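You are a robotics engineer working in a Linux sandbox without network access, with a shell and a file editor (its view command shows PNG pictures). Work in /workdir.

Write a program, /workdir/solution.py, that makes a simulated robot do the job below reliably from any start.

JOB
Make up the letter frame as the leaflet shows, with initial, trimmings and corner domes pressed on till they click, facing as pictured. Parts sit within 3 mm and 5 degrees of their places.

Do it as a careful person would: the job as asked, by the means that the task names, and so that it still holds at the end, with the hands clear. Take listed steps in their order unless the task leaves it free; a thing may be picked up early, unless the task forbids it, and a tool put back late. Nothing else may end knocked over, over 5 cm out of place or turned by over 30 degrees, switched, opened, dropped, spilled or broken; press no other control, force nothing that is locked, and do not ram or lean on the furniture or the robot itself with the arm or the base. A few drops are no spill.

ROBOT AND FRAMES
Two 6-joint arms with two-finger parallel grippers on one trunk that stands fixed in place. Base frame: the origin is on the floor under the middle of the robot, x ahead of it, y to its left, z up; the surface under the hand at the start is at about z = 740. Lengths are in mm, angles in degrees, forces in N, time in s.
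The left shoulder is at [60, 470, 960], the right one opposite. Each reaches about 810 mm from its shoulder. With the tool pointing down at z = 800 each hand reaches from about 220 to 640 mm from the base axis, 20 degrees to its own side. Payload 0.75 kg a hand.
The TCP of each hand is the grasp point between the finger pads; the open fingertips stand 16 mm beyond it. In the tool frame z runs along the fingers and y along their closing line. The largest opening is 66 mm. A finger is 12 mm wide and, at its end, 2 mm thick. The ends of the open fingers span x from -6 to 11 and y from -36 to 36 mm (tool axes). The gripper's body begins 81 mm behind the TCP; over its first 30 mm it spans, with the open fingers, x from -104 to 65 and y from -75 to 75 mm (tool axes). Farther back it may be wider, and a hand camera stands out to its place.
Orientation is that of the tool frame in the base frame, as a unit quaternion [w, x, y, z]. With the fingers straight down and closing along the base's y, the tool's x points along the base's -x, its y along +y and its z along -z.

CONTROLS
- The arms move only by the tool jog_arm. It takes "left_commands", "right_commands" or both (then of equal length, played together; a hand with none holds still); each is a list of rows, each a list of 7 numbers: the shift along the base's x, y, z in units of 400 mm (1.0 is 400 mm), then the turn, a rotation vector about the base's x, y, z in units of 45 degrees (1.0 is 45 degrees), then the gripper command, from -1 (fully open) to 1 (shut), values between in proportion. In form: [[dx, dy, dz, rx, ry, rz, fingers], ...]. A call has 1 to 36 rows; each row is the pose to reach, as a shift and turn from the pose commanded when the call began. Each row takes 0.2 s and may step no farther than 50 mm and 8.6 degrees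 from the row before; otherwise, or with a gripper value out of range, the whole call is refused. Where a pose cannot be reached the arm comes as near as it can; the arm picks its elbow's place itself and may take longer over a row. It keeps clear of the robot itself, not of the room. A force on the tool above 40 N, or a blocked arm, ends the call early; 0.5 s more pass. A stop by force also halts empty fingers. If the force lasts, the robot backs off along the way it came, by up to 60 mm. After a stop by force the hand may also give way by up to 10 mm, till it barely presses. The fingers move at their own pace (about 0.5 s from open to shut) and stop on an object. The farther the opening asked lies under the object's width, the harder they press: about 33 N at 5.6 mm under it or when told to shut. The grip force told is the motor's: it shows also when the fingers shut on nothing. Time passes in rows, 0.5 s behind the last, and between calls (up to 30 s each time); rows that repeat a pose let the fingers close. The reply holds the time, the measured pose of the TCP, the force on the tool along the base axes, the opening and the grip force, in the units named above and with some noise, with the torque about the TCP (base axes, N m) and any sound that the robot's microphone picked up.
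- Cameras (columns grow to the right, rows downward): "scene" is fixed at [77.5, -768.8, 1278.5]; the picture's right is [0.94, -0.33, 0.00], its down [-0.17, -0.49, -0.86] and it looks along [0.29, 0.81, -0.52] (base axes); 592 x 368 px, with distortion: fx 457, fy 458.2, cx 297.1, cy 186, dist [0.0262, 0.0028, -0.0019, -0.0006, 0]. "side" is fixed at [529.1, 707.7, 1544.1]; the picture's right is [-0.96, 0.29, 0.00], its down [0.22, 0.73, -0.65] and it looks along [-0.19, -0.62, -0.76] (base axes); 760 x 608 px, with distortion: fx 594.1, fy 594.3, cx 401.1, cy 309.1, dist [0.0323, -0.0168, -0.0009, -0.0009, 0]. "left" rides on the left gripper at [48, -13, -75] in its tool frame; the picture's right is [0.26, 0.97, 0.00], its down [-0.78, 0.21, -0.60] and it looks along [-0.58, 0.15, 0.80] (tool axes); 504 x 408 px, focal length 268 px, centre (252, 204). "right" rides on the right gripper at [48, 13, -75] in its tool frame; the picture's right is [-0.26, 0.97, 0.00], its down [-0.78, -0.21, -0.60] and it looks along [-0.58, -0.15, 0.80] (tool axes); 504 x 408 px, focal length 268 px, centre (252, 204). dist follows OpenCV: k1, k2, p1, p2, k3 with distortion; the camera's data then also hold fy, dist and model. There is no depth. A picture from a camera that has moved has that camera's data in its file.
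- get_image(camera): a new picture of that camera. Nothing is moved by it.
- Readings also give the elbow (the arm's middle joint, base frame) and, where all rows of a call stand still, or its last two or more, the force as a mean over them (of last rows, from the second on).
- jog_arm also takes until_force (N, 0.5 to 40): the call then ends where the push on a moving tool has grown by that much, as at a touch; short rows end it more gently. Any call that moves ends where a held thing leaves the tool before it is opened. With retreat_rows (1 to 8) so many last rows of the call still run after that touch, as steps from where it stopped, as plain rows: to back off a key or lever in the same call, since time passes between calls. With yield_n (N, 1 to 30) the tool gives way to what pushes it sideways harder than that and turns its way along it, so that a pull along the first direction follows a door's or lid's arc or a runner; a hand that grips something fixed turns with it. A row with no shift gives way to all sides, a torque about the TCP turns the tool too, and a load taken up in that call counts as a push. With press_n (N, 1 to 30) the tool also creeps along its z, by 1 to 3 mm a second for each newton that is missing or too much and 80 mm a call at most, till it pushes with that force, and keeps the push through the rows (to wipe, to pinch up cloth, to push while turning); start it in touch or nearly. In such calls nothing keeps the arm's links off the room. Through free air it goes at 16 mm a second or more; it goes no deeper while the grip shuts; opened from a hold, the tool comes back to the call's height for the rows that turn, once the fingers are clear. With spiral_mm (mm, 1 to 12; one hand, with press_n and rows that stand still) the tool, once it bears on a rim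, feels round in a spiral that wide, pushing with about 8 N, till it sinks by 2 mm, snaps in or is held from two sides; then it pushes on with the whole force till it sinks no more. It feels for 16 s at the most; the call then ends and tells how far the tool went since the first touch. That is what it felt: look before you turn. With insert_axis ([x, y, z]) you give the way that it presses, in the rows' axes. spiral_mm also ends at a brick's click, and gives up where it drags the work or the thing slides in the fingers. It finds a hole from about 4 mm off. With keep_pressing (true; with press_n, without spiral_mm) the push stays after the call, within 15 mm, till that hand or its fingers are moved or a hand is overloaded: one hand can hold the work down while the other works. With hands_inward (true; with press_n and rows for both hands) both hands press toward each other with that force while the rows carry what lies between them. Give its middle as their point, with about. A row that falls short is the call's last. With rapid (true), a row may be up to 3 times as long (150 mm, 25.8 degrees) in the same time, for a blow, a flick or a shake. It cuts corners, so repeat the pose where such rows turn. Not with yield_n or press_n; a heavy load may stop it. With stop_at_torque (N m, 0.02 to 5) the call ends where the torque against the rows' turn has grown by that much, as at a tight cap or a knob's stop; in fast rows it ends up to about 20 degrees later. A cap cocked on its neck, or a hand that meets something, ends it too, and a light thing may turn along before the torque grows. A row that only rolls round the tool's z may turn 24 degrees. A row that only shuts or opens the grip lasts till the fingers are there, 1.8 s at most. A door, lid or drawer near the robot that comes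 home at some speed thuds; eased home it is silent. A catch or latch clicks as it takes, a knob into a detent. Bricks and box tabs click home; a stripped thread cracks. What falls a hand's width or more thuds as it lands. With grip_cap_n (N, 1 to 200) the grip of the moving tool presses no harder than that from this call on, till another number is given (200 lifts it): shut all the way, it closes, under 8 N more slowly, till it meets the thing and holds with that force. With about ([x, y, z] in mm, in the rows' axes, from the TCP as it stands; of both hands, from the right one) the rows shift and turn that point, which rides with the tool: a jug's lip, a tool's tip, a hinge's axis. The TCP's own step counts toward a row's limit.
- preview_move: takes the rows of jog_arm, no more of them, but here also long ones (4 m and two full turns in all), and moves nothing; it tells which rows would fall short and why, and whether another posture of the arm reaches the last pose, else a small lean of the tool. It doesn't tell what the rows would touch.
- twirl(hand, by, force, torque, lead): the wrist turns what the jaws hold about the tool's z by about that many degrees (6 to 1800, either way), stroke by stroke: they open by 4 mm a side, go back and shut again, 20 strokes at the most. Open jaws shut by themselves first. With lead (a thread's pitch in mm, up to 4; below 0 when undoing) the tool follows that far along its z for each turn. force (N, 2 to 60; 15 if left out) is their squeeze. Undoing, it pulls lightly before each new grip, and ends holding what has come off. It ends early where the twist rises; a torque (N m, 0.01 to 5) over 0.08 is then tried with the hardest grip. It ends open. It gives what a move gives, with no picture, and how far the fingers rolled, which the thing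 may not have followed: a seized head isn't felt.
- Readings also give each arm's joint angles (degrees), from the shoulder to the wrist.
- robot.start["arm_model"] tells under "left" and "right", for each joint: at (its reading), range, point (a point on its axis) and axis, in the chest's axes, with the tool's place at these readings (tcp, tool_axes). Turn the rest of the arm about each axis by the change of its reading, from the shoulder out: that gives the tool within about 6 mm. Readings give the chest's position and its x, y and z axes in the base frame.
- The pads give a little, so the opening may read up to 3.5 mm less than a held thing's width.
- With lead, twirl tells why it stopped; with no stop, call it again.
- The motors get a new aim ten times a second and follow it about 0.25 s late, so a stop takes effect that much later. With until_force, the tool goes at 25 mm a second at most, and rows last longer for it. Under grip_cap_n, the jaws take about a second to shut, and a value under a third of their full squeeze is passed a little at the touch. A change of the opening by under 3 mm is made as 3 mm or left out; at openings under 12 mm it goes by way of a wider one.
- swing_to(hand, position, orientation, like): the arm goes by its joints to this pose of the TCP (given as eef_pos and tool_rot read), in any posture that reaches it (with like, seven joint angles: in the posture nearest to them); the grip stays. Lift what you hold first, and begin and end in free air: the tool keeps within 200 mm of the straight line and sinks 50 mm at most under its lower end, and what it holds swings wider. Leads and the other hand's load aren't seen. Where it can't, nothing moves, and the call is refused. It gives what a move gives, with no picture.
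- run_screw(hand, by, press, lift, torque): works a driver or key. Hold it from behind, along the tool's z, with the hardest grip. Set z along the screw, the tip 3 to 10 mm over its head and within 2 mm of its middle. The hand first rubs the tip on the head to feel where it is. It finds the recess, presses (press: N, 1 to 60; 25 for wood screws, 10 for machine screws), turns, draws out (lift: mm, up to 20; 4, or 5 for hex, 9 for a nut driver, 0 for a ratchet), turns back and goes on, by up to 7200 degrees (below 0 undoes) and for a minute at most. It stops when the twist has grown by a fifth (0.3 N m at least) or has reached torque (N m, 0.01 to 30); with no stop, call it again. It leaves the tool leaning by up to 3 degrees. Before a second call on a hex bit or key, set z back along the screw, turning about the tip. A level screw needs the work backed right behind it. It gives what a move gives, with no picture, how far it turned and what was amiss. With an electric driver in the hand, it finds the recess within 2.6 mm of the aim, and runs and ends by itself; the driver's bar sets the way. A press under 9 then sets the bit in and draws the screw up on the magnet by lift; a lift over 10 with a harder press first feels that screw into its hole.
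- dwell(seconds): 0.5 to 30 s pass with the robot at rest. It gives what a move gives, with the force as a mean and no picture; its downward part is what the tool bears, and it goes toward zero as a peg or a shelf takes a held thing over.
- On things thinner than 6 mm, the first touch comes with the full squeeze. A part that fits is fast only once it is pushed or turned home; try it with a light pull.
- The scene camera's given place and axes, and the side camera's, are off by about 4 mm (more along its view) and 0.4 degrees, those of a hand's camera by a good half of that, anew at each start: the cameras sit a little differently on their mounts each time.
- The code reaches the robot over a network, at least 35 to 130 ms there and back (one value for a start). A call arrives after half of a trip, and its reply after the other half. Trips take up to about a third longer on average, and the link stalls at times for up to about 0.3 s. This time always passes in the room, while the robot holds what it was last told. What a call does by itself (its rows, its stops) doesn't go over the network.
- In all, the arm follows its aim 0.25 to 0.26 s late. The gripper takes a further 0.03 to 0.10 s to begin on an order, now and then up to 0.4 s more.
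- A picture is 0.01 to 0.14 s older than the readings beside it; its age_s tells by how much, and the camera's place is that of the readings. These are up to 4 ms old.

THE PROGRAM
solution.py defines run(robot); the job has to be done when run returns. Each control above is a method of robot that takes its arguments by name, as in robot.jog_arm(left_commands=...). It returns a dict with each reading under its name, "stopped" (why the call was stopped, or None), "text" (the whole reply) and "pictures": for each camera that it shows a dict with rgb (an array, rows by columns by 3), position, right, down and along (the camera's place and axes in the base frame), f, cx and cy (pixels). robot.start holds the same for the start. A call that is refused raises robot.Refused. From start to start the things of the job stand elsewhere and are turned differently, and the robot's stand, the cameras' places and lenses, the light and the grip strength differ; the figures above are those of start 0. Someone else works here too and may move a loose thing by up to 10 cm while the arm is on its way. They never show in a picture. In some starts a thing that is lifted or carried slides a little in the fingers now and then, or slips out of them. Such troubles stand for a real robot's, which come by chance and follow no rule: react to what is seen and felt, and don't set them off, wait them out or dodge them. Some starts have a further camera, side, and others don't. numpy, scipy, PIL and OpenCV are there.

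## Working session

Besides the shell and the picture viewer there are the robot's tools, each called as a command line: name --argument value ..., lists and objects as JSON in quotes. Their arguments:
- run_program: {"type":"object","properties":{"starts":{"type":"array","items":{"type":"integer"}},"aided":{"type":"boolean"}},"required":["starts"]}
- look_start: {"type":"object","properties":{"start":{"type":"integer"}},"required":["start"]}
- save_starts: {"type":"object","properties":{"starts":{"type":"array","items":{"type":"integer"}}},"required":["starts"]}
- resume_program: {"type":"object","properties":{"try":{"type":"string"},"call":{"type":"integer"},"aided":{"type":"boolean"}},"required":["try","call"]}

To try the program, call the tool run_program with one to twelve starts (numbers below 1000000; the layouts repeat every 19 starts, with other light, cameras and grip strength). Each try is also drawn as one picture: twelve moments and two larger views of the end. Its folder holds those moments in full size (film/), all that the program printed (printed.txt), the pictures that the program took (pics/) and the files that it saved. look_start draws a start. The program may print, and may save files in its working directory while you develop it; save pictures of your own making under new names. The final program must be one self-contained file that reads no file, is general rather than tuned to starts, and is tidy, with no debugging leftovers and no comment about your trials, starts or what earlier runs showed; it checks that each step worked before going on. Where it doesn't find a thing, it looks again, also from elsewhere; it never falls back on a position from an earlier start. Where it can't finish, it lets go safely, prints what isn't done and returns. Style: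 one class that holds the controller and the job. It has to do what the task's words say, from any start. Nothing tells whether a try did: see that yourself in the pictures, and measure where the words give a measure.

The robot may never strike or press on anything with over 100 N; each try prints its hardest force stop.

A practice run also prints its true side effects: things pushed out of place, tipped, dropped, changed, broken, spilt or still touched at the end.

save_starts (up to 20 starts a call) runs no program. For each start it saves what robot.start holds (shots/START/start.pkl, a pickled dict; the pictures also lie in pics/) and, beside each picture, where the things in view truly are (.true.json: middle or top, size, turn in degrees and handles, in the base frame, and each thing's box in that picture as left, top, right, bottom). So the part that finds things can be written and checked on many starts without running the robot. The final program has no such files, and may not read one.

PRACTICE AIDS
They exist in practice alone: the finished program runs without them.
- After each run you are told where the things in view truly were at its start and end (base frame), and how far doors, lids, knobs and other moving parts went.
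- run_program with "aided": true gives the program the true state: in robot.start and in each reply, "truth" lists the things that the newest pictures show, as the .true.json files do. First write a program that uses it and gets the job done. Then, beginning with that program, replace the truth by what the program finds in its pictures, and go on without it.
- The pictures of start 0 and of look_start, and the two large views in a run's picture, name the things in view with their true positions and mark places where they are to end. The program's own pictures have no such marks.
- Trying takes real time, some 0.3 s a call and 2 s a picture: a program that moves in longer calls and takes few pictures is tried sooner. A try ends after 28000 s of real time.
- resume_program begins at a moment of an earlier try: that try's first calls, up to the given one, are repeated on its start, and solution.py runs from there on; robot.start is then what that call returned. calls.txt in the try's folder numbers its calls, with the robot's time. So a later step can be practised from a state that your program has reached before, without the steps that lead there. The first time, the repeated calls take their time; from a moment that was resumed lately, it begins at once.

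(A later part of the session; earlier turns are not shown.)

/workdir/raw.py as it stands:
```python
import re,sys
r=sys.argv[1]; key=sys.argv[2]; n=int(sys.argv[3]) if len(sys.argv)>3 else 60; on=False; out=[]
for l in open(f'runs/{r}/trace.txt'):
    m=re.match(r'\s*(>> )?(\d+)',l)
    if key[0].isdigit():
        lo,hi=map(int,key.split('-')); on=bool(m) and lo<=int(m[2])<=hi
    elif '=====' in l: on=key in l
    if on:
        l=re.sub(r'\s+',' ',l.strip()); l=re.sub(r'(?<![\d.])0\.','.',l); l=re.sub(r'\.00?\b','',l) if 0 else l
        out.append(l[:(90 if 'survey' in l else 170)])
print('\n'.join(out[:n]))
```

run_program --starts '[190,191,192,194,195,198,199,200,201,202,203,208]' --aided false

```text
start 190: the program ran to its end; ended at 2485 s after 1557 calls; force stops 1, the hardest at 40 N; side effects: none; picture: runs/035_start190/film.png
truly, at the start (base frame, mm): long moulding middle [425.0, 238.0, 746.0], turned 1.0 degrees; short moulding middle [295.0, 308.0, 746.0], turned 7.0 degrees; long moulding middle [326.0, 381.0, 746.0], turned 168.0 degrees; short moulding middle [455.0, 456.0, 746.0], turned -8.0 degrees; mount card middle [265.0, 158.0, 752.0], turned -4.0 degrees; dotted initial middle [283.0, -49.0, 746.0], turned -108.0 degrees; corner dome middle [298.0, -162.0, 751.0], turned -97.0 degrees; corner dome middle [277.0, -335.0, 751.0], turned -97.0 degrees; corner dome middle [351.0, -227.0, 751.0], turned -97.0 degrees; corner dome middle [404.0, -292.0, 751.0], turned -97.0 degrees; large rose middle [411.0, -234.0, 755.0], turned -97.0 degrees; large rose middle [284.0, -277.0, 755.0], turned -27.0 degrees; small rose middle [358.0, -169.0, 753.0], turned -67.0 degrees; small rose middle [456.0, -356.0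, 753.0], turned 43.0 degrees; medium rose middle [337.0, -342.0, 754.0], turned -87.0 degrees; leaf sprig middle [484.0, -191.0, 753.0], turned -47.0 degrees
truly, at the end (base frame, mm): long moulding middle [517.0, 70.0, 754.0], turned 90.0 degrees; short moulding middle [438.0, 174.0, 754.0], turned 0.0 degrees; long moulding middle [358.0, 70.0, 754.0], turned -90.0 degrees; short moulding middle [438.0, -34.0, 754.0], turned -180.0 degrees; mount card middle [456.0, 70.0, 750.0], turned -90.0 degrees; dotted initial middle [456.0, 69.0, 758.0], turned -90.0 degrees; corner dome middle [517.0, 174.0, 767.0], turned -103.0 degrees; corner dome middle [359.0, -34.0, 767.0], turned 173.0 degrees; corner dome middle [517.0, -34.0, 767.0], turned 172.0 degrees; corner dome middle [359.0, 174.0, 767.0], turned -124.0 degrees; large rose middle [481.0, 3.0, 759.0], turned -91.0 degrees; large rose middle [395.0, 137.0, 759.0], turned -90.0 degrees; small rose middle [446.0, 20.0, 757.0], turned -90.0 degrees; small rose middle [434.0, 122.0, 757.0], turned -90.0 degrees; medium rose middle [419.0, -4.0, 758.0], turned -90.0 degrees; leaf sprig middle [388.0, 1.0, 757.0], turned -90.0 degrees
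Not all parts were seen; looking again.
the left arm was stopped: stopped in row 1 (left hand): the force on the tool passed its limit at 40 N (the readings are from after the stop); the commanded pose is now the measured one
The frame is made up.
calls 1557 pictures 222 cpu 83

start 191: the program ran to its end; ended at 2926 s after 1371 calls; force stops 1, the hardest at 44 N; side effects: none; picture: runs/035_start191/film.png
truly, at the start (base frame, mm): long moulding middle [507.0, 230.0, 746.0], turned -179.0 degrees; short moulding middle [419.0, 453.0, 746.0], turned 2.0 degrees; long moulding middle [415.0, 285.0, 746.0], turned 5.0 degrees; short moulding middle [516.0, 385.0, 746.0], turned 7.0 degrees; mount card middle [317.0, 170.0, 752.0], turned -16.0 degrees; dotted initial middle [284.0, -64.0, 746.0], turned 5.0 degrees; corner dome middle [382.0, -154.0, 751.0], turned -79.0 degrees; corner dome middle [413.0, -325.0, 751.0], turned -79.0 degrees; corner dome middle [451.0, -200.0, 751.0], turned -79.0 degrees; corner dome middle [521.0, -247.0, 751.0], turned -79.0 degrees; large rose middle [510.0, -190.0, 755.0], turned -79.0 degrees; large rose middle [403.0, -268.0, 755.0], turned -9.0 degrees; small rose middle [441.0, -143.0, 753.0], turned -49.0 degrees; small rose middle [590.0, -293.0, 753.0], turned 61.0 degrees; medium rose middle [472.0, -315.0, 754.0], turned -69.0 degrees; leaf sprig middle [567.0, -126.0, 753.0], turned -29.0 degrees
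truly, at the end (base frame, mm): long moulding middle [507.0, 230.0, 746.0], turned -179.0 degrees; short moulding middle [419.0, 453.0, 746.0], turned 2.0 degrees; long moulding middle [415.0, 285.0, 746.0], turned 5.0 degrees; short moulding middle [516.0, 385.0, 746.0], turned 7.0 degrees; mount card middle [297.0, -24.0, 757.0], turned -88.0 degrees; dotted initial middle [295.0, -24.0, 765.0], turned -89.0 degrees; corner dome middle [382.0, -156.0, 751.0], turned -79.0 degrees; corner dome middle [415.0, -327.0, 751.0], turned -79.0 degrees; corner dome middle [452.0, -202.0, 751.0], turned -79.0 degrees; corner dome middle [522.0, -247.0, 751.0], turned -79.0 degrees; large rose middle [511.0, -190.0, 755.0], turned -79.0 degrees; large rose middle [404.0, -270.0, 755.0], turned -9.0 degrees; small rose middle [441.0, -145.0, 753.0], turned -49.0 degrees; small rose middle [592.0, -293.0, 753.0], turned 61.0 degrees; medium rose middle [474.0, -316.0, 754.0], turned -69.0 degrees; leaf sprig middle [568.0, -127.0, 753.0], turned -29.0 degrees
the left arm was stopped: stopped in row 1 (left hand): the force on the tool passed its limit at 44 N (the readings are from after the stop); the commanded pose is now the measured one
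FAILED initial the initial would not go on
FAILED yellow bead the yellow bead would not go on
FAILED white bead the white bead is on its peg but would not click
Stopped: the white bead is on its peg but would not click
Not done: initial, yellow bead, white bead, blue bead, large rose, small rose, medium rose, small rose, large rose, butterfly, leaf sprig, long moulding, long moulding, short moulding, short moulding, corner dome, corner dome, corner dome, corner dome
calls 1371 pictures 285 cpu 168

start 192: the program ran to its end; ended at 3468 s after 2057 calls; force stops 0; side effects: none; picture: runs/035_start192/film.png
truly, at the start (base frame, mm): long moulding middle [492.0, 406.0, 746.0], turned 8.0 degrees; short moulding middle [312.0, 166.0, 746.0], turned -90.0 degrees; long moulding middle [457.0, 471.0, 746.0], turned 179.0 degrees; short moulding middle [539.0, 278.0, 746.0], turned 140.0 degrees; mount card middle [377.0, 102.0, 752.0], turned -8.0 degrees; dotted initial middle [351.0, -5.0, 746.0], turned -67.0 degrees; corner dome middle [394.0, -172.0, 751.0], turned -95.0 degrees; corner dome middle [378.0, -345.0, 751.0], turned -95.0 degrees; corner dome middle [449.0, -235.0, 751.0], turned -95.0 degrees; corner dome middle [503.0, -299.0, 751.0], turned -95.0 degrees; large rose middle [508.0, -241.0, 755.0], turned -95.0 degrees; large rose middle [383.0, -287.0, 755.0], turned -25.0 degrees; small rose middle [454.0, -177.0, 753.0], turned -65.0 degrees; small rose middle [557.0, -362.0, 753.0], turned 45.0 degrees; medium rose middle [438.0, -351.0, 754.0], turned -85.0 degrees; leaf sprig middle [580.0, -196.0, 753.0], turned -45.0 degrees
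truly, at the end (base frame, mm): long moulding middle [617.0, 70.0, 754.0], turned -90.0 degrees; short moulding middle [538.0, -34.0, 754.0], turned -180.0 degrees; long moulding middle [458.0, 70.0, 754.0], turned -90.0 degrees; short moulding middle [538.0, 173.0, 754.0], turned -180.0 degrees; mount card middle [380.0, 101.0, 752.0], turned -7.0 degrees; dotted initial middle [555.0, 69.0, 758.0], turned -90.0 degrees; corner dome middle [616.0, 174.0, 767.0], turned 137.0 degrees; corner dome middle [458.0, -34.0, 767.0], turned 170.0 degrees; corner dome middle [616.0, -34.0, 767.0], turned 175.0 degrees; corner dome middle [458.0, 174.0, 767.0], turned 81.0 degrees; large rose middle [580.0, 3.0, 759.0], turned -91.0 degrees; large rose middle [494.0, 137.0, 759.0], turned -92.0 degrees; small rose middle [545.0, 20.0, 757.0], turned -91.0 degrees; small rose middle [533.0, 122.0, 757.0], turned -91.0 degrees; medium rose middle [518.0, -4.0, 758.0], turned -89.0 degrees; leaf sprig middle [488.0, 1.0, 757.0], turned -89.0 degrees
FAILED card the card would not go on
Not done: card
calls 2057 pictures 318 cpu 146

start 194: the program ran to its end; ended at 2906 s after 1816 calls; force stops 0; side effects: none; picture: runs/035_start194/film.png
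truly, at the start (base frame, mm): long moulding middle [472.0, 252.0, 746.0], turned 6.0 degrees; short moulding middle [514.0, 314.0, 746.0], turned -1.0 degrees; long moulding middle [406.0, 363.0, 746.0], turned 5.0 degrees; short moulding middle [660.0, 416.0, 746.0], turned 163.0 degrees; mount card middle [358.0, 123.0, 752.0], turned -25.0 degrees; dotted initial middle [356.0, -26.0, 746.0], turned -117.0 degrees; corner dome middle [358.0, -183.0, 751.0], turned -76.0 degrees; corner dome middle [402.0, -352.0, 751.0], turned -76.0 degrees; corner dome middle [431.0, -225.0, 751.0], turned -76.0 degrees; corner dome middle [504.0, -266.0, 751.0], turned -76.0 degrees; large rose middle [489.0, -210.0, 755.0], turned -76.0 degrees; large rose middle [387.0, -296.0, 755.0], turned -6.0 degrees; small rose middle [417.0, -168.0, 753.0], turned -46.0 degrees; small rose middle [576.0, -307.0, 753.0], turned 64.0 degrees; medium rose middle [460.0, -337.0, 754.0], turned -66.0 degrees; leaf sprig middle [542.0, -143.0, 753.0], turned -26.0 degrees
truly, at the end (base frame, mm): long moulding middle [617.0, 70.0, 754.0], turned -90.0 degrees; short moulding middle [538.0, 174.0, 754.0], turned 0.0 degrees; long moulding middle [458.0, 70.0, 754.0], turned 90.0 degrees; short moulding middle [538.0, -34.0, 754.0], turned 0.0 degrees; mount card middle [556.0, 70.0, 750.0], turned -89.0 degrees; dotted initial middle [555.0, 69.0, 758.0], turned -90.0 degrees; corner dome middle [458.0, 174.0, 767.0], turned 97.0 degrees; corner dome middle [459.0, -34.0, 767.0], turned -163.0 degrees; corner dome middle [616.0, 174.0, 767.0], turned 157.0 degrees; corner dome middle [617.0, -34.0, 767.0], turned -164.0 degrees; large rose middle [580.0, 3.0, 759.0], turned -89.0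 degrees; large rose middle [494.0, 137.0, 759.0], turned -92.0 degrees; small rose middle [545.0, 20.0, 757.0], turned -90.0 degrees; small rose middle [533.0, 122.0, 757.0], turned -90.0 degrees; medium rose middle [519.0, -4.0, 758.0], turned -90.0 degrees; leaf sprig middle [487.0, 1.0, 757.0], turned -90.0 degrees
The frame is made up.
calls 1816 pictures 239 cpu 82

start 195: the program ran to its end; ended at 2364 s after 1507 calls; force stops 1, the hardest at 40 N; side effects: none; picture: runs/035_start195/film.png
truly, at the start (base frame, mm): long moulding middle [564.0, 99.0, 746.0], turned 0.0 degrees; short moulding middle [456.0, 152.0, 746.0], turned -4.0 degrees; long moulding middle [492.0, 214.0, 746.0], turned -4.0 degrees; short moulding middle [670.0, 285.0, 746.0], turned 165.0 degrees; mount card middle [360.0, 10.0, 752.0], turned -17.0 degrees; dotted initial middle [334.0, -106.0, 746.0], turned 108.0 degrees; corner dome middle [397.0, -356.0, 751.0], turned -71.0 degrees; corner dome middle [453.0, -520.0, 751.0], turned -71.0 degrees; corner dome middle [473.0, -391.0, 751.0], turned -71.0 degrees; corner dome middle [548.0, -426.0, 751.0], turned -71.0 degrees; large rose middle [529.0, -372.0, 755.0], turned -71.0 degrees; large rose middle [435.0, -465.0, 755.0], turned -1.0 degrees; small rose middle [454.0, -336.0, 753.0], turned -41.0 degrees; small rose middle [624.0, -462.0, 753.0], turned 69.0 degrees; medium rose middle [510.0, -501.0, 754.0], turned -61.0 degrees; leaf sprig middle [576.0, -301.0, 753.0], turned -21.0 degrees
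truly, at the end (base frame, mm): long moulding middle [617.0, -81.0, 754.0], turned -90.0 degrees; short moulding middle [538.0, 23.0, 754.0], turned 0.0 degrees; long moulding middle [458.0, -81.0, 754.0], turned -90.0 degrees; short moulding middle [537.0, -185.0, 754.0], turned 0.0 degrees; mount card middle [556.0, -80.0, 750.0], turned -90.0 degrees; dotted initial middle [555.0, -81.0, 758.0], turned -90.0 degrees; corner dome middle [616.0, 23.0, 767.0], turned -42.0 degrees; corner dome middle [458.0, -185.0, 767.0], turned -157.0 degrees; corner dome middle [616.0, -185.0, 767.0], turned -167.0 degrees; corner dome middle [458.0, 23.0, 767.0], turned -143.0 degrees; large rose middle [580.0, -148.0, 759.0], turned -90.0 degrees; large rose middle [494.0, -14.0, 759.0], turned -89.0 degrees; small rose middle [545.0, -131.0, 757.0], turned -90.0 degrees; small rose middle [533.0, -29.0, 757.0], turned -90.0 degrees; medium rose middle [518.0, -155.0, 758.0], turned -90.0 degrees; leaf sprig middle [487.0, -149.0, 757.0], turned -90.0 degrees
the right arm was stopped: stopped in row 1 (right hand): the force on the tool passed its limit at 40 N (the readings are from after the stop); the commanded pose is now the measured one
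The frame is made up.
calls 1507 pictures 222 cpu 72

start 198: the program ran to its end; ended at 2543 s after 1579 calls; force stops 0; side effects: none; picture: runs/035_start198/film.png
truly, at the start (base frame, mm): long moulding middle [412.0, 212.0, 746.0], turned -3.0 degrees; short moulding middle [382.0, 422.0, 746.0], turned 9.0 degrees; long moulding middle [430.0, 299.0, 746.0], turned 8.0 degrees; short moulding middle [525.0, 362.0, 746.0], turned -4.0 degrees; mount card middle [335.0, 121.0, 752.0], turned 7.0 degrees; dotted initial middle [305.0, -103.0, 746.0], turned 19.0 degrees; corner dome middle [299.0, -212.0, 751.0], turned -90.0 degrees; corner dome middle [300.0, -386.0, 751.0], turned -90.0 degrees; corner dome middle [359.0, -269.0, 751.0], turned -90.0 degrees; corner dome middle [420.0, -327.0, 751.0], turned -90.0 degrees; large rose middle [419.0, -269.0, 755.0], turned -90.0 degrees; large rose middle [300.0, -328.0, 755.0], turned -20.0 degrees; small rose middle [359.0, -211.0, 753.0], turned -60.0 degrees; small rose middle [480.0, -384.0, 753.0], turned 50.0 degrees; medium rose middle [360.0, -385.0, 754.0], turned -80.0 degrees; leaf sprig middle [486.0, -216.0, 753.0], turned -40.0 degrees
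truly, at the end (base frame, mm): long moulding middle [568.0, 20.0, 754.0], turned -90.0 degrees; short moulding middle [489.0, -84.0, 754.0], turned -180.0 degrees; long moulding middle [409.0, 20.0, 754.0], turned -90.0 degrees; short moulding middle [489.0, 124.0, 754.0], turned 180.0 degrees; mount card middle [507.0, 20.0, 750.0], turned -90.0 degrees; dotted initial middle [506.0, 19.0, 758.0], turned -90.0 degrees; corner dome middle [567.0, 124.0, 767.0], turned 122.0 degrees; corner dome middle [409.0, -84.0, 767.0], turned 178.0 degrees; corner dome middle [567.0, -84.0, 767.0], turned -177.0 degrees; corner dome middle [409.0, 124.0, 767.0], turned -124.0 degrees; large rose middle [531.0, -47.0, 759.0], turned -89.0 degrees; large rose middle [445.0, 87.0, 759.0], turned -90.0 degrees; small rose middle [496.0, -30.0, 757.0], turned -90.0 degrees; small rose middle [484.0, 72.0, 757.0], turned -90.0 degrees; medium rose middle [469.0, -54.0, 758.0], turned -90.0 degrees; leaf sprig middle [438.0, -49.0, 757.0], turned -90.0 degrees
The frame is made up.
calls 1579 pictures 221 cpu 77

start 199: the program ran to its end; ended at 2458 s after 1559 calls; force stops 0; side effects: none; picture: runs/035_start199/film.png
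truly, at the start (base frame, mm): long moulding middle [411.0, 250.0, 746.0], turned 1.0 degrees; short moulding middle [473.0, 297.0, 746.0], turned -2.0 degrees; long moulding middle [425.0, 364.0, 746.0], turned -1.0 degrees; short moulding middle [381.0, 422.0, 746.0], turned -170.0 degrees; mount card middle [320.0, 88.0, 752.0], turned -6.0 degrees; dotted initial middle [291.0, -14.0, 746.0], turned 11.0 degrees; corner dome middle [339.0, -147.0, 751.0], turned -101.0 degrees; corner dome middle [306.0, -317.0, 751.0], turned -101.0 degrees; corner dome middle [387.0, -215.0, 751.0], turned -101.0 degrees; corner dome middle [435.0, -283.0, 751.0], turned -101.0 degrees; large rose middle [446.0, -226.0, 755.0], turned -101.0 degrees; large rose middle [317.0, -261.0, 755.0], turned -31.0 degrees; small rose middle [398.0, -158.0, 753.0], turned -71.0 degrees; small rose middle [483.0, -351.0, 753.0], turned 39.0 degrees; medium rose middle [365.0, -329.0, 754.0], turned -91.0 degrees; leaf sprig middle [522.0, -188.0, 753.0], turned -51.0 degrees
truly, at the end (base frame, mm): long moulding middle [568.0, 70.0, 754.0], turned 90.0 degrees; short moulding middle [489.0, 174.0, 754.0], turned 0.0 degrees; long moulding middle [409.0, 70.0, 754.0], turned 90.0 degrees; short moulding middle [489.0, -34.0, 754.0], turned -180.0 degrees; mount card middle [507.0, 70.0, 750.0], turned -90.0 degrees; dotted initial middle [507.0, 70.0, 758.0], turned -90.0 degrees; corner dome middle [568.0, 174.0, 767.0], turned -110.0 degrees; corner dome middle [410.0, -34.0, 767.0], turned 171.0 degrees; corner dome middle [568.0, -34.0, 767.0], turned 177.0 degrees; corner dome middle [410.0, 174.0, 767.0], turned 98.0 degrees; large rose middle [532.0, 3.0, 759.0], turned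 -90.0 degrees; large rose middle [446.0, 137.0, 759.0], turned -91.0 degrees; small rose middle [497.0, 20.0, 757.0], turned -91.0 degrees; small rose middle [485.0, 122.0, 757.0], turned -90.0 degrees; medium rose middle [470.0, -4.0, 758.0], turned -90.0 degrees; leaf sprig middle [439.0, 1.0, 757.0], turned -90.0 degrees
The frame is made up.
calls 1559 pictures 224 cpu 78

start 200: the program ran to its end; ended at 2608 s after 1730 calls; force stops 0; side effects: none; picture: runs/035_start200/film.png
truly, at the start (base frame, mm): long moulding middle [427.0, 462.0, 746.0], turned -176.0 degrees; short moulding middle [573.0, 257.0, 746.0], turned 159.0 degrees; long moulding middle [449.0, 373.0, 746.0], turned -1.0 degrees; short moulding middle [443.0, 414.0, 746.0], turned -1.0 degrees; mount card middle [313.0, 105.0, 752.0], turned -10.0 degrees; dotted initial middle [280.0, -68.0, 746.0], turned 179.0 degrees; corner dome middle [358.0, -175.0, 751.0], turned -93.0 degrees; corner dome middle [349.0, -349.0, 751.0], turned -93.0 degrees; corner dome middle [415.0, -236.0, 751.0], turned -93.0 degrees; corner dome middle [472.0, -297.0, 751.0], turned -93.0 degrees; large rose middle [475.0, -239.0, 755.0], turned -93.0 degrees; large rose middle [352.0, -291.0, 755.0], turned -23.0 degrees; small rose middle [417.0, -178.0, 753.0], turned -63.0 degrees; small rose middle [529.0, -358.0, 753.0], turned 47.0 degrees; medium rose middle [409.0, -352.0, 754.0], turned -83.0 degrees; leaf sprig middle [544.0, -191.0, 753.0], turned -43.0 degrees
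truly, at the end (base frame, mm): long moulding middle [408.0, 70.0, 754.0], turned 90.0 degrees; short moulding middle [488.0, 174.0, 754.0], turned 180.0 degrees; long moulding middle [567.0, 70.0, 754.0], turned 90.0 degrees; short moulding middle [488.0, -34.0, 754.0], turned 180.0 degrees; mount card middle [506.0, 70.0, 750.0], turned -90.0 degrees; dotted initial middle [505.0, 69.0, 758.0], turned -90.0 degrees; corner dome middle [566.0, 174.0, 767.0], turned -1.0 degrees; corner dome middle [408.0, -34.0, 767.0], turned -4.0 degrees; corner dome middle [566.0, -34.0, 767.0], turned 27.0 degrees; corner dome middle [408.0, 174.0, 767.0], turned 85.0 degrees; large rose middle [530.0, 3.0, 759.0], turned -91.0 degrees; large rose middle [444.0, 137.0, 759.0], turned -90.0 degrees; small rose middle [495.0, 20.0, 757.0], turned -91.0 degrees; small rose middle [483.0, 122.0, 757.0], turned -90.0 degrees; medium rose middle [468.0, -4.0, 758.0], turned -90.0 degrees; leaf sprig middle [438.0, 1.0, 757.0], turned -90.0 degrees
The frame is made up.
calls 1730 pictures 232 cpu 79

start 201: the program ran to its end; ended at 3067 s after 1933 calls; force stops 0; side effects: none; picture: runs/035_start201/film.png
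truly, at the start (base frame, mm): long moulding middle [590.0, 177.0, 746.0], turned -6.0 degrees; short moulding middle [477.0, 236.0, 746.0], turned 0.0 degrees; long moulding middle [551.0, 316.0, 746.0], turned -5.0 degrees; short moulding middle [576.0, 395.0, 746.0], turned -5.0 degrees; mount card middle [430.0, 58.0, 752.0], turned 6.0 degrees; dotted initial middle [420.0, -83.0, 746.0], turned -45.0 degrees; corner dome middle [479.0, -221.0, 751.0], turned -87.0 degrees; corner dome middle [487.0, -395.0, 751.0], turned -87.0 degrees; corner dome middle [542.0, -276.0, 751.0], turned -87.0 degrees; corner dome middle [604.0, -331.0, 751.0], turned -87.0 degrees; large rose middle [602.0, -273.0, 755.0], turned -87.0 degrees; large rose middle [485.0, -337.0, 755.0], turned -17.0 degrees; small rose middle [539.0, -218.0, 753.0], turned -57.0 degrees; small rose middle [667.0, -387.0, 753.0], turned 53.0 degrees; medium rose middle [547.0, -392.0, 754.0], turned -77.0 degrees; leaf sprig middle [667.0, -219.0, 753.0], turned -37.0 degrees
truly, at the end (base frame, mm): long moulding middle [667.0, 20.0, 754.0], turned -90.0 degrees; short moulding middle [588.0, 124.0, 754.0], turned 0.0 degrees; long moulding middle [508.0, 21.0, 754.0], turned -90.0 degrees; short moulding middle [588.0, -83.0, 754.0], turned 180.0 degrees; mount card middle [606.0, 20.0, 750.0], turned -89.0 degrees; dotted initial middle [605.0, 20.0, 758.0], turned -90.0 degrees; corner dome middle [666.0, 125.0, 767.0], turned 175.0 degrees; corner dome middle [509.0, -84.0, 767.0], turned 1.0 degrees; corner dome middle [667.0, -83.0, 767.0], turned -115.0 degrees; corner dome middle [508.0, 124.0, 767.0], turned -98.0 degrees; large rose middle [631.0, -46.0, 759.0], turned -89.0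 degrees; large rose middle [544.0, 87.0, 759.0], turned -89.0 degrees; small rose middle [596.0, -29.0, 757.0], turned -91.0 degrees; small rose middle [583.0, 73.0, 757.0], turned -90.0 degrees; medium rose middle [569.0, -53.0, 758.0], turned -91.0 degrees; leaf sprig middle [538.0, -48.0, 757.0], turned -90.0 degrees
The frame is made up.
calls 1933 pictures 248 cpu 82

start 202: the program ran to its end; ended at 2614 s after 1673 calls; force stops 0; side effects: none; picture: runs/035_start202/film.png
truly, at the start (base frame, mm): long moulding middle [450.0, 324.0, 746.0], turned 180.0 degrees; short moulding middle [473.0, 138.0, 746.0], turned 3.0 degrees; long moulding middle [330.0, 274.0, 746.0], turned -6.0 degrees; short moulding middle [356.0, 367.0, 746.0], turned 176.0 degrees; mount card middle [267.0, 70.0, 752.0], turned 16.0 degrees; dotted initial middle [294.0, -78.0, 746.0], turned 25.0 degrees; corner dome middle [298.0, -231.0, 751.0], turned -92.0 degrees; corner dome middle [291.0, -405.0, 751.0], turned -92.0 degrees; corner dome middle [356.0, -292.0, 751.0], turned -92.0 degrees; corner dome middle [413.0, -352.0, 751.0], turned -92.0 degrees; large rose middle [416.0, -294.0, 755.0], turned -92.0 degrees; large rose middle [294.0, -347.0, 755.0], turned -22.0 degrees; small rose middle [358.0, -234.0, 753.0], turned -62.0 degrees; small rose middle [471.0, -413.0, 753.0], turned 48.0 degrees; medium rose middle [351.0, -408.0, 754.0], turned -82.0 degrees; leaf sprig middle [485.0, -245.0, 753.0], turned -42.0 degrees
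truly, at the end (base frame, mm): long moulding middle [359.0, -29.0, 754.0], turned 90.0 degrees; short moulding middle [439.0, 75.0, 754.0], turned 0.0 degrees; long moulding middle [517.0, -30.0, 754.0], turned 90.0 degrees; short moulding middle [438.0, -134.0, 754.0], turned 180.0 degrees; mount card middle [457.0, -29.0, 750.0], turned -90.0 degrees; dotted initial middle [456.0, -30.0, 758.0], turned -90.0 degrees; corner dome middle [518.0, 74.0, 767.0], turned -162.0 degrees; corner dome middle [359.0, -133.0, 767.0], turned -179.0 degrees; corner dome middle [517.0, -134.0, 767.0], turned 178.0 degrees; corner dome middle [360.0, 75.0, 767.0], turned -143.0 degrees; large rose middle [481.0, -97.0, 759.0], turned -89.0 degrees; large rose middle [396.0, 38.0, 759.0], turned -91.0 degrees; small rose middle [446.0, -80.0, 757.0], turned -91.0 degrees; small rose middle [435.0, 22.0, 757.0], turned -90.0 degrees; medium rose middle [419.0, -103.0, 758.0], turned -90.0 degrees; leaf sprig middle [388.0, -98.0, 757.0], turned -91.0 degrees
The frame is made up.
calls 1673 pictures 231 cpu 87

start 203: the program ran to its end; ended at 1587 s after 771 calls; force stops 6, the hardest at 46 N; side effects: none; picture: runs/035_start203/film.png
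truly, at the start (base frame, mm): long moulding middle [347.0, 152.0, 746.0], turned -5.0 degrees; short moulding middle [392.0, 212.0, 746.0], turned 5.0 degrees; long moulding middle [398.0, 261.0, 746.0], turned -1.0 degrees; short moulding middle [333.0, 323.0, 746.0], turned -173.0 degrees; mount card middle [291.0, -28.0, 752.0], turned -8.0 degrees; dotted initial middle [297.0, -131.0, 746.0], turned 93.0 degrees; corner dome middle [302.0, -240.0, 751.0], turned -84.0 degrees; corner dome middle [319.0, -413.0, 751.0], turned -84.0 degrees; corner dome middle [368.0, -292.0, 751.0], turned -84.0 degrees; corner dome middle [433.0, -344.0, 751.0], turned -84.0 degrees; large rose middle [427.0, -286.0, 755.0], turned -84.0 degrees; large rose middle [313.0, -356.0, 755.0], turned -14.0 degrees; small rose middle [362.0, -234.0, 753.0], turned -54.0 degrees; small rose middle [498.0, -396.0, 753.0], turned 56.0 degrees; medium rose middle [379.0, -407.0, 754.0], turned -74.0 degrees; leaf sprig middle [489.0, -228.0, 753.0], turned -34.0 degrees
truly, at the end (base frame, mm): long moulding middle [347.0, 152.0, 746.0], turned -5.0 degrees; short moulding middle [392.0, 212.0, 746.0], turned 5.0 degrees; long moulding middle [398.0, 261.0, 746.0], turned -1.0 degrees; short moulding middle [333.0, 323.0, 746.0], turned -173.0 degrees; mount card middle [304.0, 73.0, 761.0], turned 56.0 degrees; dotted initial middle [247.0, 52.0, 771.0], turned 0.0 degrees; corner dome middle [303.0, -240.0, 751.0], turned -85.0 degrees; corner dome middle [319.0, -413.0, 751.0], turned -84.0 degrees; corner dome middle [368.0, -292.0, 751.0], turned -84.0 degrees; corner dome middle [433.0, -344.0, 751.0], turned -84.0 degrees; large rose middle [427.0, -286.0, 755.0], turned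 -84.0 degrees; large rose middle [314.0, -355.0, 755.0], turned -14.0 degrees; small rose middle [364.0, -233.0, 753.0], turned -55.0 degrees; small rose middle [498.0, -396.0, 753.0], turned 56.0 degrees; medium rose middle [379.0, -407.0, 754.0], turned -74.0 degrees; leaf sprig middle [490.0, -228.0, 753.0], turned -34.0 degrees
the right arm was stopped: stopped in row 2 (right hand): the force on the tool passed its limit at 46 N (the readings are from after the stop); the commanded pose is now the measured one
the right arm was stopped: stopped in row 2 (right hand): the force on the tool passed its limit at 41 N (the readings are from after the stop); the commanded pose is now the measured one
the right arm was stopped: stopped in row 2 (right hand): the force on the tool passed its limit at 43 N (the readings are from after the stop); the commanded pose is now the measured one
the right arm was stopped: stopped in row 2 (right hand): the force on the tool passed its limit at 40 N (the readings are from after the stop); the commanded pose is now the measured one
FAILED initial the initial would not go on
Stopped: the right arm was stopped: stopped in row 3 (right hand): the force on the tool passed its limit at 40 N (the readings are from after the stop); the commanded pose is now the measured one
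the right arm was stopped: stopped in row 2 (right hand): the force on the tool passed its limit at 40 N (the readings are from after the stop); the commanded pose is now the measured one
Not done: initial, yellow bead, white bead, blue bead, large rose, small rose, medium rose, small rose, large rose, butterfly, leaf sprig, long moulding, long moulding, short moulding, short moulding, corner dome, corner dome, corner dome, corner dome
calls 771 pictures 139 cpu 97

start 208: the program ran to its end; ended at 4956 s after 2929 calls; force stops 0; side effects: none; picture: runs/035_start208/film.png
truly, at the start (base frame, mm): long moulding middle [490.0, 225.0, 746.0], turned 3.0 degrees; short moulding middle [458.0, 312.0, 746.0], turned -4.0 degrees; long moulding middle [472.0, 488.0, 746.0], turned 179.0 degrees; short moulding middle [534.0, 363.0, 746.0], turned 0.0 degrees; mount card middle [428.0, 122.0, 752.0], turned 6.0 degrees; dotted initial middle [431.0, 5.0, 746.0], turned 153.0 degrees; corner dome middle [412.0, -173.0, 751.0], turned -87.0 degrees; corner dome middle [422.0, -347.0, 751.0], turned -87.0 degrees; corner dome middle [475.0, -228.0, 751.0], turned -87.0 degrees; corner dome middle [539.0, -282.0, 751.0], turned -87.0 degrees; large rose middle [535.0, -224.0, 755.0], turned -87.0 degrees; large rose middle [419.0, -289.0, 755.0], turned -17.0 degrees; small rose middle [472.0, -170.0, 753.0], turned -57.0 degrees; small rose middle [602.0, -337.0, 753.0], turned 53.0 degrees; medium rose middle [482.0, -344.0, 754.0], turned -77.0 degrees; leaf sprig middle [600.0, -169.0, 753.0], turned -37.0 degrees
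truly, at the end (base frame, mm): long moulding middle [667.0, 69.0, 754.0], turned -90.0 degrees; short moulding middle [589.0, 173.0, 754.0], turned 180.0 degrees; long moulding middle [509.0, 70.0, 754.0], turned -90.0 degrees; short moulding middle [588.0, -34.0, 754.0], turned 180.0 degrees; mount card middle [606.0, 69.0, 750.0], turned -91.0 degrees; dotted initial middle [606.0, 69.0, 758.0], turned -90.0 degrees; corner dome middle [667.0, 173.0, 767.0], turned -106.0 degrees; corner dome middle [423.0, -347.0, 751.0], turned -87.0 degrees; corner dome middle [675.0, -31.0, 770.0], turned -172.0 degrees; corner dome middle [539.0, -282.0, 751.0], turned -87.0 degrees; large rose middle [631.0, 3.0, 759.0], turned -89.0 degrees; large rose middle [545.0, 137.0, 759.0], turned -90.0 degrees; small rose middle [596.0, 20.0, 757.0], turned -90.0 degrees; small rose middle [584.0, 122.0, 757.0], turned -91.0 degrees; medium rose middle [569.0, -4.0, 758.0], turned -90.0 degrees; leaf sprig middle [538.0, 1.0, 757.0], turned -91.0 degrees
FAILED corner dome the corner dome would not go on
FAILED corner dome the corner dome would not go on
it found no way there; nothing moved
it found no way there; nothing moved
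it found no way there; nothing moved
it found no way there; nothing moved
FAILED corner dome the corner dome would not go on
Stopped: the corner dome would not go on
Not done: corner dome, corner dome, corner dome
calls 2929 pictures 540 cpu 127
```

```bash
cd /workdir; python3 raw.py 035_start191 0-420 130 | cut -c1-200
```

```text
131 left 12 rms .24 [-.9 1.1 -.3 1.9 -3.1 6.2 .0 1.0 -1.5 .1 .7 .0] [2.7 .5 -1.2 -.0 .0 .1]
131 right 12 rms .24 [-2.8 -.4 .1 4.6 .1 3.3 -.0 .3 -1.3 -1.4 -.1 .0] [2.0 .6 -.7 -.1 -.1 .1]
131 board [493.6 66.6 747.9] -90.73
159 survey True ((card [322.0 170.0 165.0]) (initial [286.0 -64.0 7.0]) (yellow [462.0 -26
159 ===== card [.0 18.0] cpu 26
163 inspect card .53 .85 [323.4 168.0 740.0] -16.78 [1.4 -2.0]
171 askew .69 [323.7 168.4 750.0] .16 -.16
171 upright .69
171 inspect card .31 .94 [323.4 168.6 750.0] -16.69 [-.4 .2]
171 inspect card .52 .91 [324.4 168.2 750.0] -16.59 [.7 -.2]
171 truth ()
171 plan left .40 tilt 15.00 rest (lean .00 False)
174 above left .86 [.6 -.4] -.02
180 push -.1/7 -.0/6 side [.0 -.1]
180 rise .26
187 shut 57.50 .49 [-1.3 -.0 -.5] -.09
191 hover .50 [-.1 .1] .09 .02 57.50
194 at [.4 .0 .0]
199 push -2.7/3 -5.3/2 -8.3/2 -10.0/5 -9.8/1 side [.1 -.2]
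199 set .00 .00 1.03 0
207 bedded .79 [.4 .4 .1 .4 .4 .0] .13
207 ===== initial [.0 18.0] cpu 30
210 inspect initial .66 .85 [287.4 -64.5 740.0] 4.14 [1.4 -.5]
210 plan left 4.65 tilt .00 rest (lean .00 False)
214 above left .83 [.8 -.5] -.17
225 push -3.2/8 -3.2/8 -3.2/6 side [-.6 1.9]
225 rise -.23
233 shut 26.50 .80 [.3 -.5 -.9] -1.70
238 hover .76 [.2 .2] .31 -.78 26.20
242 at [.2 .2 -2.4]
246 push -.1/6 -.3/11 -.2/12 -.5/5 side [.1 -.2]
246 set .00 .00 4.38 0
248 hover .73 [.4 .4] .64 -1.57 26.00
252 hover .70 [.4 .5] .66 -1.83 26.00
256 at [-.6 .3 1.0]
>> 261 heard: snap
261 swayed 2 3.04
262 swayed -2 3.04
263 swayed 3.50 3.04
264 swayed -3.50 3.04
265 swayed 2 3.04
266 swayed -2 3.04
267 swayed 3.50 3.04
268 swayed -3.50 3.04
269 push -2.8/5 -3.3/13 -3.5/16 -3.4/15 -7.8/8 -7.8/8 -7.9/9 -8.0/13 -8.0/13 -7.8/6 -8.1/12 -8.2/12 -8.2/3 side [-.1 .6]
269 set -.02 -.50 4.54 1
272 hover .44 [-.7 4.0] 4.17 -.10 24.50
275 hover .43 [-.8 3.7] 4.44 -.18 24.50
282 push -.2/32 -.3/29 side [.2 -.5]
282 down 21.27
>> 283 stopped in row 1 (left hand): the force on the tool passed its limit at 44 N (the readings are from after the stop); the commanded pose is now the measured one
283 STOP the left arm was stopped: stopped in row 1 (left hand): the force on the tool passed its limit at 44 N (the readings are from after the stop); the commanded pose
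291 inspect initial .77 .58 [292.9 -16.1 740.0] -90.05 [.2 -10.2]
299 askew .82 [294.5 -16.2 759.0] 6.77 14.84
299 upright .25
299 truth ()
299 plan left .05 tilt 5.00 rest ([294.5 -16.2 740.0] -90.73)
302 above left .71 [.3 -.3]
320 shut 24.50 .75 [1.5 -.1 -.2] 2.35
324 hover .80 [-.0 .1] .04 -.00 24.50
333 push -.0/28 -.1/23 side [-.0 -.1]
333 down 18.79
338 inspect initial .60 .52 [297.9 -20.5 740.0] -88.65 [3.4 -4.3]
345 askew .38 [297.3 -20.0 752.0] 8.42 6.10
345 upright .33
345 inspect initial .33 .52 [284.7 -32.8 740.0] -93.31 [-13.2 -12.4]
345 inspect initial .69 .49 [300.6 -26.5 740.0] -93.32 [2.7 -6.0]
345 truth ()
345 plan left .35 tilt 15.00 rest (lean .00 False)
348 above left .14 [-2.8 -1.4] 1.22
373 survey True ((initial [294.0 -22.0 -86.0]) (yellow [464.0 -262.0 .0]) (white b [258.0 
377 inspect initial .74 .42 [295.3 -21.5 740.0] -89.53 [1.3 .5]
385 askew .34 [297.9 -23.0 753.1] 23.22 1.99
385 upright .29
385 inspect initial .48 .49 [296.5 -13.6 740.0] -85.16 [1.3 7.9]
385 inspect initial .71 .52 [298.2 -32.9 740.0] -93.35 [2.9 -11.4]
385 truth ()
385 plan left 1.66 tilt 35.00 rest (lean .00 False)
390 above left .25 [.6 -1.1] 3.74
393 inspect initial .64 .51 [297.3 -19.2 740.0] -87.81 [-.9 13.8]
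400 askew .39 [300.7 -18.9 749.9] 5.76 6.29
400 upright .29
400 inspect initial .29 .40 [290.0 -26.0 740.0] -92.45 [-7.4 -6.9]
400 inspect initial .70 .42 [301.8 -33.5 740.0] -92.71 [4.5 -14.3]
400 truth ()
400 plan left 3.07 tilt 5.00 rest (lean .00 False)
403 above left .39 [3.8 2.4] -.71
408 push -.2/30 -.1/24 side [.3 -.7]
408 rise 17.65
```

```bash
cd /workdir && python3 raw.py 035_start192 0-330 45 | cut -c1-200
```

```text
117 left 12 rms .30 [.7 .0 .0 -1.8 1.1 .9 .0 .0 -.7 -.9 .5 .0] [-3.2 1.9 -.2 -.1 -.0 -.3]
117 right 12 rms .40 [-1.0 -1.6 .3 .8 5.9 -3.7 -.0 -1.7 -.1 -1.4 -1.8 .0] [-2.0 .5 -.5 -.1 -.3 .0]
117 board [530.3 66.1 748.0] -90.63
144 survey True ((card [370.0 102.0 -13.0]) (initial [340.0 -8.0 -64.0]) (yellow [428.0 -2
144 ===== card [.0 18.0] cpu 29
148 inspect card .81 .84 [369.2 100.1 740.0] -8.94 [-.8 -1.9]
156 askew .83 [369.5 100.0 750.6] .35 .30
156 upright .83
156 inspect card .79 .92 [369.2 100.1 750.0] -8.69 [-.3 .1]
156 inspect card .81 .88 [369.7 99.6 750.0] -8.53 [.3 -.4]
156 truth ()
156 plan left .93 tilt 20.00 rest (lean .00 False)
161 above left .78 [.9 -1.1] -.12
168 push -1.7/7 -1.8/9 -1.8/5 side [-.4 .4]
168 rise -.11
177 shut 57.40 .36 [-.3 -.1 .1] -.11
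182 inspect card .60 .89 [370.5 98.5 750.0] -8.63 [1.3 -1.6]
189 askew .81 [370.3 98.7 749.4] .39 -.87
189 upright .81
189 inspect card .79 .87 [370.1 99.1 750.0] -8.83 [-.3 .6]
189 inspect card .33 .88 [370.3 98.6 750.0] -8.58 [-.1 .1]
189 truth ()
189 plan left 1.22 tilt 15.00 rest (lean .00 False)
192 above left .88 [-.4 .9] -.14
200 push -.9/5 -.9/5 -.8/1 side [-.2 .4]
200 rise -.10
211 shut 57.40 .32 [-.7 .4 .2] -.76
239 survey True ((card [366.0 98.0 -13.0]) (initial [338.0 -10.0 -64.0]) (yellow [430.0 -2
243 inspect card .83 .87 [369.0 100.2 750.0] -9.73 [3.0 2.2]
251 askew .75 [369.2 100.6 750.4] .42 .03
251 upright .75
251 inspect card .73 .87 [369.1 101.5 750.0] -9.91 [.1 1.4]
251 inspect card .81 .87 [369.5 100.1 750.0] -9.24 [.4 -.1]
251 truth ()
251 plan left 2.75 tilt 35.00 rest (lean .00 False)
256 above left .90 [.4 -1.4] .65
264 push -.2/7 -.1/3 side [-.1 .1]
264 rise .68
273 shut 57.60 .34 [.7 .3 -.7] .47
278 inspect card .57 .90 [371.0 99.4 750.0] -8.86 [1.9 -2.2]
285 askew .82 [370.9 99.4 749.2] .52 -1.17
285 upright .83
285 inspect card .80 .88 [370.5 99.7 750.0] -9.07 [-.5 .3]
285 inspect card .45 .90 [371.1 99.4 750.0] -8.86 [.1 -.0]
285 truth ()
```

```bash
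cd /workdir && python3 raw.py 035_start203 0-470 110 | cut -c1-200
```

```text
121 left 12 rms .33 [1.0 .0 .3 -.1 .2 -.2 -.0 -.2 .4 -.5 -.7 .0] [-.2 .5 .3 -.0 -.0 -.2]
121 right 12 rms .24 [1.6 -.1 -.2 -3.4 -2.4 -1.9 .0 -1.0 .9 -.6 .8 -.0] [-.5 1.6 -1.4 -.0 .0 -.1]
121 board [442.3 -26.2 747.9] -89.18
148 survey True ((card [294.0 -26.0 -1.0]) (initial [300.0 -128.0 94.0]) (yellow [382.0 -3
148 ===== card [.0 18.0] cpu 28
151 inspect card .86 .85 [294.2 -26.0 740.0] -7.08 [.2 .0]
159 askew .77 [294.6 -26.0 749.2] .24 -.99
159 upright .77
159 inspect card .71 .88 [294.7 -25.8 750.0] -6.81 [.1 .1]
159 inspect card .85 .78 [296.1 -27.4 750.0] -7.44 [1.5 -1.4]
159 truth ()
159 plan right .37 tilt 10.00 rest (lean .00 False)
163 above right .69 [.2 -.7] -.22
171 push -2.4/7 -2.5/10 -2.5/5 side [-.6 -.5]
171 rise .17
184 shut 57.30 .85 [.4 .2 .2] -.16
188 hover .83 [-.1 .2] .16 .02 57.30
194 at [.2 .2 1.8]
199 push -3.6/4 -7.6/2 -11.0/3 -12.2/7 -12.1/2 side [.1 .5]
199 set .00 .00 .56 0
209 bedded .82 [-.5 .5 -.1 -.3 .5 -.2] .16
209 ===== initial [.0 18.0] cpu 31
212 inspect initial .65 .84 [302.5 -129.9 740.0] 93.34 [2.5 -1.9]
212 plan right .59 tilt 15.00 rest (lean .00 False)
216 above right .84 [.2 -.4] .19
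224 push -.5/7 .2/2 side [.1 .1]
224 rise .66
233 shut 25.10 .78 [-.1 .5 -.1] .62
238 hover .72 [-.2 .1] -.06 -.11 25.10
245 at [1.0 .5 1.2]
>> 250 heard: snap
250 swayed 2 3.56
251 swayed -2 3.56
252 swayed 3.50 3.56
253 swayed -3.50 3.56
254 swayed 2 3.56
255 swayed -2 3.56
256 swayed 3.50 3.56
257 swayed -3.50 3.56
258 push -3.0/8 -3.1/12 -3.1/15 -3.1/15 -7.5/7 -7.6/11 -7.7/8 -7.9/12 -8.0/13 -7.9/13 -8.0/11 -8.0/10 -8.0/6 side [-1.4 -.5]
258 set .00 .00 5.06 1
261 hover .71 [-.0 .5] -2.40 .35 25.00
265 at [1.9 -.2 -.6]
271 swayed 2 4.07
273 swayed -2 3.95
275 swayed 3.50 3.94
277 swayed -3.50 3.76
279 swayed 2 3.88
281 swayed -2 3.94
283 swayed 3.50 3.78
285 swayed -3.50 3.48
286 push -.9/4 -.9/6 -1.0/16 -1.0/16 -.9/4 -.9/5 -1.0/8 -1.0/9 -1.0/6 -1.0/6 -1.1/12 -1.2/12 -1.1/11 -1.1/11 -1.1/5 -1.0/3 -1.3/11 -1.2/10 -1.6/10 -1.5/8 -1.3/-2 side [.2
286 set 1.50 .00 4.98 1
289 hover .72 [.7 .6] -5.18 .51 24.60
295 at [.4 -1.7 .8]
302 swayed 2 2.88
304 swayed -2 2.84
306 swayed 3.50 2.74
308 swayed -3.50 2.52
310 swayed 2 2.69
312 swayed -2 2.72
314 swayed 3.50 2.77
316 swayed -3.50 2.81
317 push .1/4 -2.5/2 -3.5/6 -3.6/7 -3.7/14 -3.5/4 -3.5/4 -3.5/6 -3.5/6 -3.6/4 -3.6/4 -3.8/8 -3.8/6 -3.8/5 -3.7/7 -3.5/5 -3.6/7 -3.6/4 -3.6/4 -3.5/6 -3.5/7 -3.7/4 side [-1
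317 set .00 -2.00 4.31 1
319 hover .70 [.8 .4] -5.72 1.02 24.80
323 hover .68 [.9 .5] -6.33 1.13 24.80
329 at [.5 -2.8 1.4]
334 swayed 2 6.52
336 swayed -2 6.36
338 swayed 3.50 6.17
341 swayed -3.50 3.83
343 swayed 2 3.94
345 swayed -2 3.84
347 swayed 3.50 3.75
349 swayed -3.50 3.73
350 push -.1/6 -.1/10 -.3/16 -.4/8 -.4/7 -.5/14 -.5/15 -.7/7 -.7/7 -3.0/7 -3.0/8 -3.1/13 -2.9/9 -3.0/8 -3.0/11 -3.1/11 -3.1/10 -3.1/10 -3.2/9 -3.2/11 -2.9/0 side [.2 1.0]
350 set .53 -1.99 5.23 1
353 hover .69 [1.7 .9] -10.09 .24 24.60
356 hover .69 [1.8 .8] -10.61 .47 24.60
>> 372 stopped in row 2 (right hand): the force on the tool passed its limit at 46 N (the readings are from after the stop); the commanded pose is now the measured one
372 STOP the right arm was stopped: stopped in row 2 (right hand): the force on the tool passed its limit at 46 N (the readings are from after the stop); the commanded po
379 hover .50 [1.7 .9] -8.27 .46 24.80
>> 391 stopped in row 2 (right hand): the force on the tool passed its limit at 41 N (the readings are from after the stop); the commanded pose is now the measured one
391 STOP the right arm was stopped: stopped in row 2 (right hand): the force on the tool passed its limit at 41 N (the readings are from after the stop); the commanded po
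>> 394 heard: pop
397 hover .37 [1.3 1.1] -8.57 2.13 25.30
405 push -.3/24 -.3/20 side [-.5 1.2]
405 down 14.77
411 inspect initial .75 .51 [241.5 37.1 740.0] 60.83 [.0 6.2]
418 askew .41 [241.3 36.6 756.2] 13.71 8.96
418 upright .26
418 inspect initial .63 .50 [242.6 42.7 740.0] 61.83 [1.1 5.6]
418 inspect initial .32 .39 [225.1 47.4 740.0] 64.51 [-16.3 10.3]
418 truth ()
418 plan right .77 tilt 10.00 rest (lean .00 False)
422 above right .41 [-2.4 -1.6] -.01
427 push -.1/29 -.0/23 side [.2 .9]
427 rise 18.00
454 survey True ((initial [242.0 50.0 72.0]) (yellow [382.0 -346.0 .0]) (white b [428.0 -2
457 inspect initial .72 .42 [243.2 42.0 740.0] 59.86 [1.2 -8.0]
464 askew .42 [243.0 42.5 757.1] 6.26 13.00
464 upright .24
464 inspect initial .44 .38 [236.5 46.5 740.0] 60.20 [-6.7 4.5]
464 inspect initial .59 .51 [244.3 45.4 740.0] 60.26 [1.1 3.4]
464 truth ()
464 plan right 1.66 tilt 35.00 rest (lean .00 False)
467 above right .27 [-2.0 -3.6] .38
```

```bash
cd /workdir && grep '=====' runs/035_start208/trace.txt | tail -5; python3 raw.py 035_start208 'corner dome' 75 | cut -c1-200
```

```text
1437 ===== short moulding [104.0 0.0] cpu 73
1551 ===== corner dome [-104.0 79.0] cpu 79
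1659 ===== corner dome [104.0 79.0] cpu 81
2158 ===== corner dome [-104.0 -79.0] cpu 103
2616 ===== corner dome [104.0 -79.0] cpu 118
1551 ===== corner dome [-104.0 79.0] cpu 79
1554 inspect corner dome .35 .88 [410.5 -172.0 744.0] -.69 [2.5 -.0]
1554 plan right 5.31 tilt .00 rest ([386.1 -34.3 740.0] -89.80)
1557 above right .83 [.4 .2] .00
1563 push -.8/7 -.8/9 -.8/5 side [-.2 -.1]
1563 rise .37
1567 between .60 [.3 .1] -.00
1570 shut 14.60 .68 [-.1 -.1 .5] -.04
1574 hover .60 [.0 .3] -.01 -.00 14.60
1590 push -3.3/4 -3.3/8 -3.5/2 side [-.4 -.1]
1590 down .84
1595 inspect corner dome .43 .91 [386.9 -32.7 740.0] -9.41 [.8 1.6]
1595 plan left 1.31 tilt 30.00 rest (lean .00 False)
1599 above left .91 [.1 -.6] .00
1607 push -1.8/6 -1.8/7 -1.9/2 side [.4 .2]
1607 rise .82
1616 between .87 [.1 -.1] -.00
1619 shut 14.80 .66 [.1 -.2 -.1] .01
1623 hover .70 [-.0 -.1] .06 -.00 14.80
1642 push -.3/12 -.1/5 side [.4 -.2]
1643 felt .80 .81 [.4 .3]
1645 hover .67 [-.1 .2] -.06 -.00 14.80
1648 at [.2 .3 -1.2]
>> 1654 heard: snap
1655 push -4.2/2 -4.6/6 -4.8/11 -4.8/11 -4.9/13 -6.1/15 -5.7/2 side [.0 -.1]
1655 set .00 .00 -.37 12
1659 placed .85 [.9 -1.4 .0] -.00
1659 ===== corner dome [104.0 79.0] cpu 81
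1663 inspect corner dome .37 .87 [473.7 -226.5 744.0] -7.71 [1.7 -.5]
1663 plan right 27.28 tilt 55.00 rest (lean .00 False)
1667 above right .60 [.5 2.6] .00
1675 push -.1/10 -.0/4 side [.3 .7]
1675 rise 1.99
1681 between .67 [.4 -1.7] .00
1684 shut 14.80 .76 [-.7 .3 -.0] .05
1689 hover .67 [.6 .1] -2.51 .00 14.80
1710 push -.1/10 2.3/4 side [.7 1.4]
1711 felt 1.91 .91 [-.9 -.6]
1713 hover .66 [-.2 .0] 1.09 .00 14.80
1726 at [.6 -1.8 1.1]
1732 push -1.3/7 -1.5/9 -1.5/11 -2.2/11 -2.3/11 2.1/4 side [2.4 2.2]
1732 set .00 .00 5.88 12
1735 hover .66 [-1.4 .3] 9.24 .00 14.80
1741 at [1.8 -.3 1.1]
1751 push -3.0/6 -3.6/6 -5.5/5 -5.9/7 -6.4/5 -6.5/9 -6.5/9 -6.5/8 -6.5/8 3.9/4 side [2.5 2.1]
1751 set 1.55 -.33 1.57 12
1755 unsure .44 [-2.3 6.1 .0] .00
1758 unsure .42 [-2.6 5.9 .0] 4.37
1761 unsure .50 [-1.7 4.7 .0] 4.17
1764 inspect corner dome .23 .35 [699.8 -9.4 740.0] 1.39 [34.7 22.9]
1769 inspect corner dome .01 .00 [699.8 -9.4 740.0] 1.39 [.0 .0]
1778 askew .00 [699.8 -9.4 740.0] .00 .00
1778 upright .00
1778 inspect corner dome .02 .00 [699.8 -9.4 740.0] 1.39 [.0 .0]
1778 inspect corner dome .01 .00 [699.8 -9.4 740.0] 1.39 [.0 .0]
1778 truth ()
1806 survey True ((corner [420.0 -344.0 .0]) (corner [534.0 -280.0 .0]) (corner [686.0 -28
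1810 inspect corner dome .58 .45 [701.0 -16.5 740.0] 1.38 [15.0 11.5]
1820 askew .00 [701.0 -16.5 740.0] .00 .00
1820 upright .00
1820 inspect corner dome .01 .00 [701.0 -16.5 740.0] 1.38 [.0 .0]
1820 inspect corner dome .01 .00 [701.0 -16.5 740.0] 1.38 [.0 .0]
1820 truth ()
1847 survey True ((corner [418.0 -346.0 .0]) (corner [534.0 -282.0 .0]) (corner [688.0 -26
1851 inspect corner dome .55 .39 [698.9 -17.1 740.0] 3.19 [10.9 8.9]
1861 askew .00 [698.9 -17.1 740.0] .00 .00
1861 upright .00
1861 inspect corner dome .01 .00 [698.9 -17.1 740.0] 3.19 [.0 .0]
1861 inspect corner dome .01 .00 [698.9 -17.1 740.0] 3.19 [.0 .0]
1861 truth ()
1888 survey True ((corner [536.0 -280.0 .0]) (corner [420.0 -344.0 .0]) (corner [678.0 -24
1891 inspect corner dome .56 .47 [704.1 -17.2 740.0] -5.89 [26.1 6.8]
1897 inspect corner dome .02 .00 [704.1 -17.2 740.0] -5.89 [.0 .0]
1906 askew .00 [704.1 -17.2 740.0] .00 .00
1906 upright .00
```

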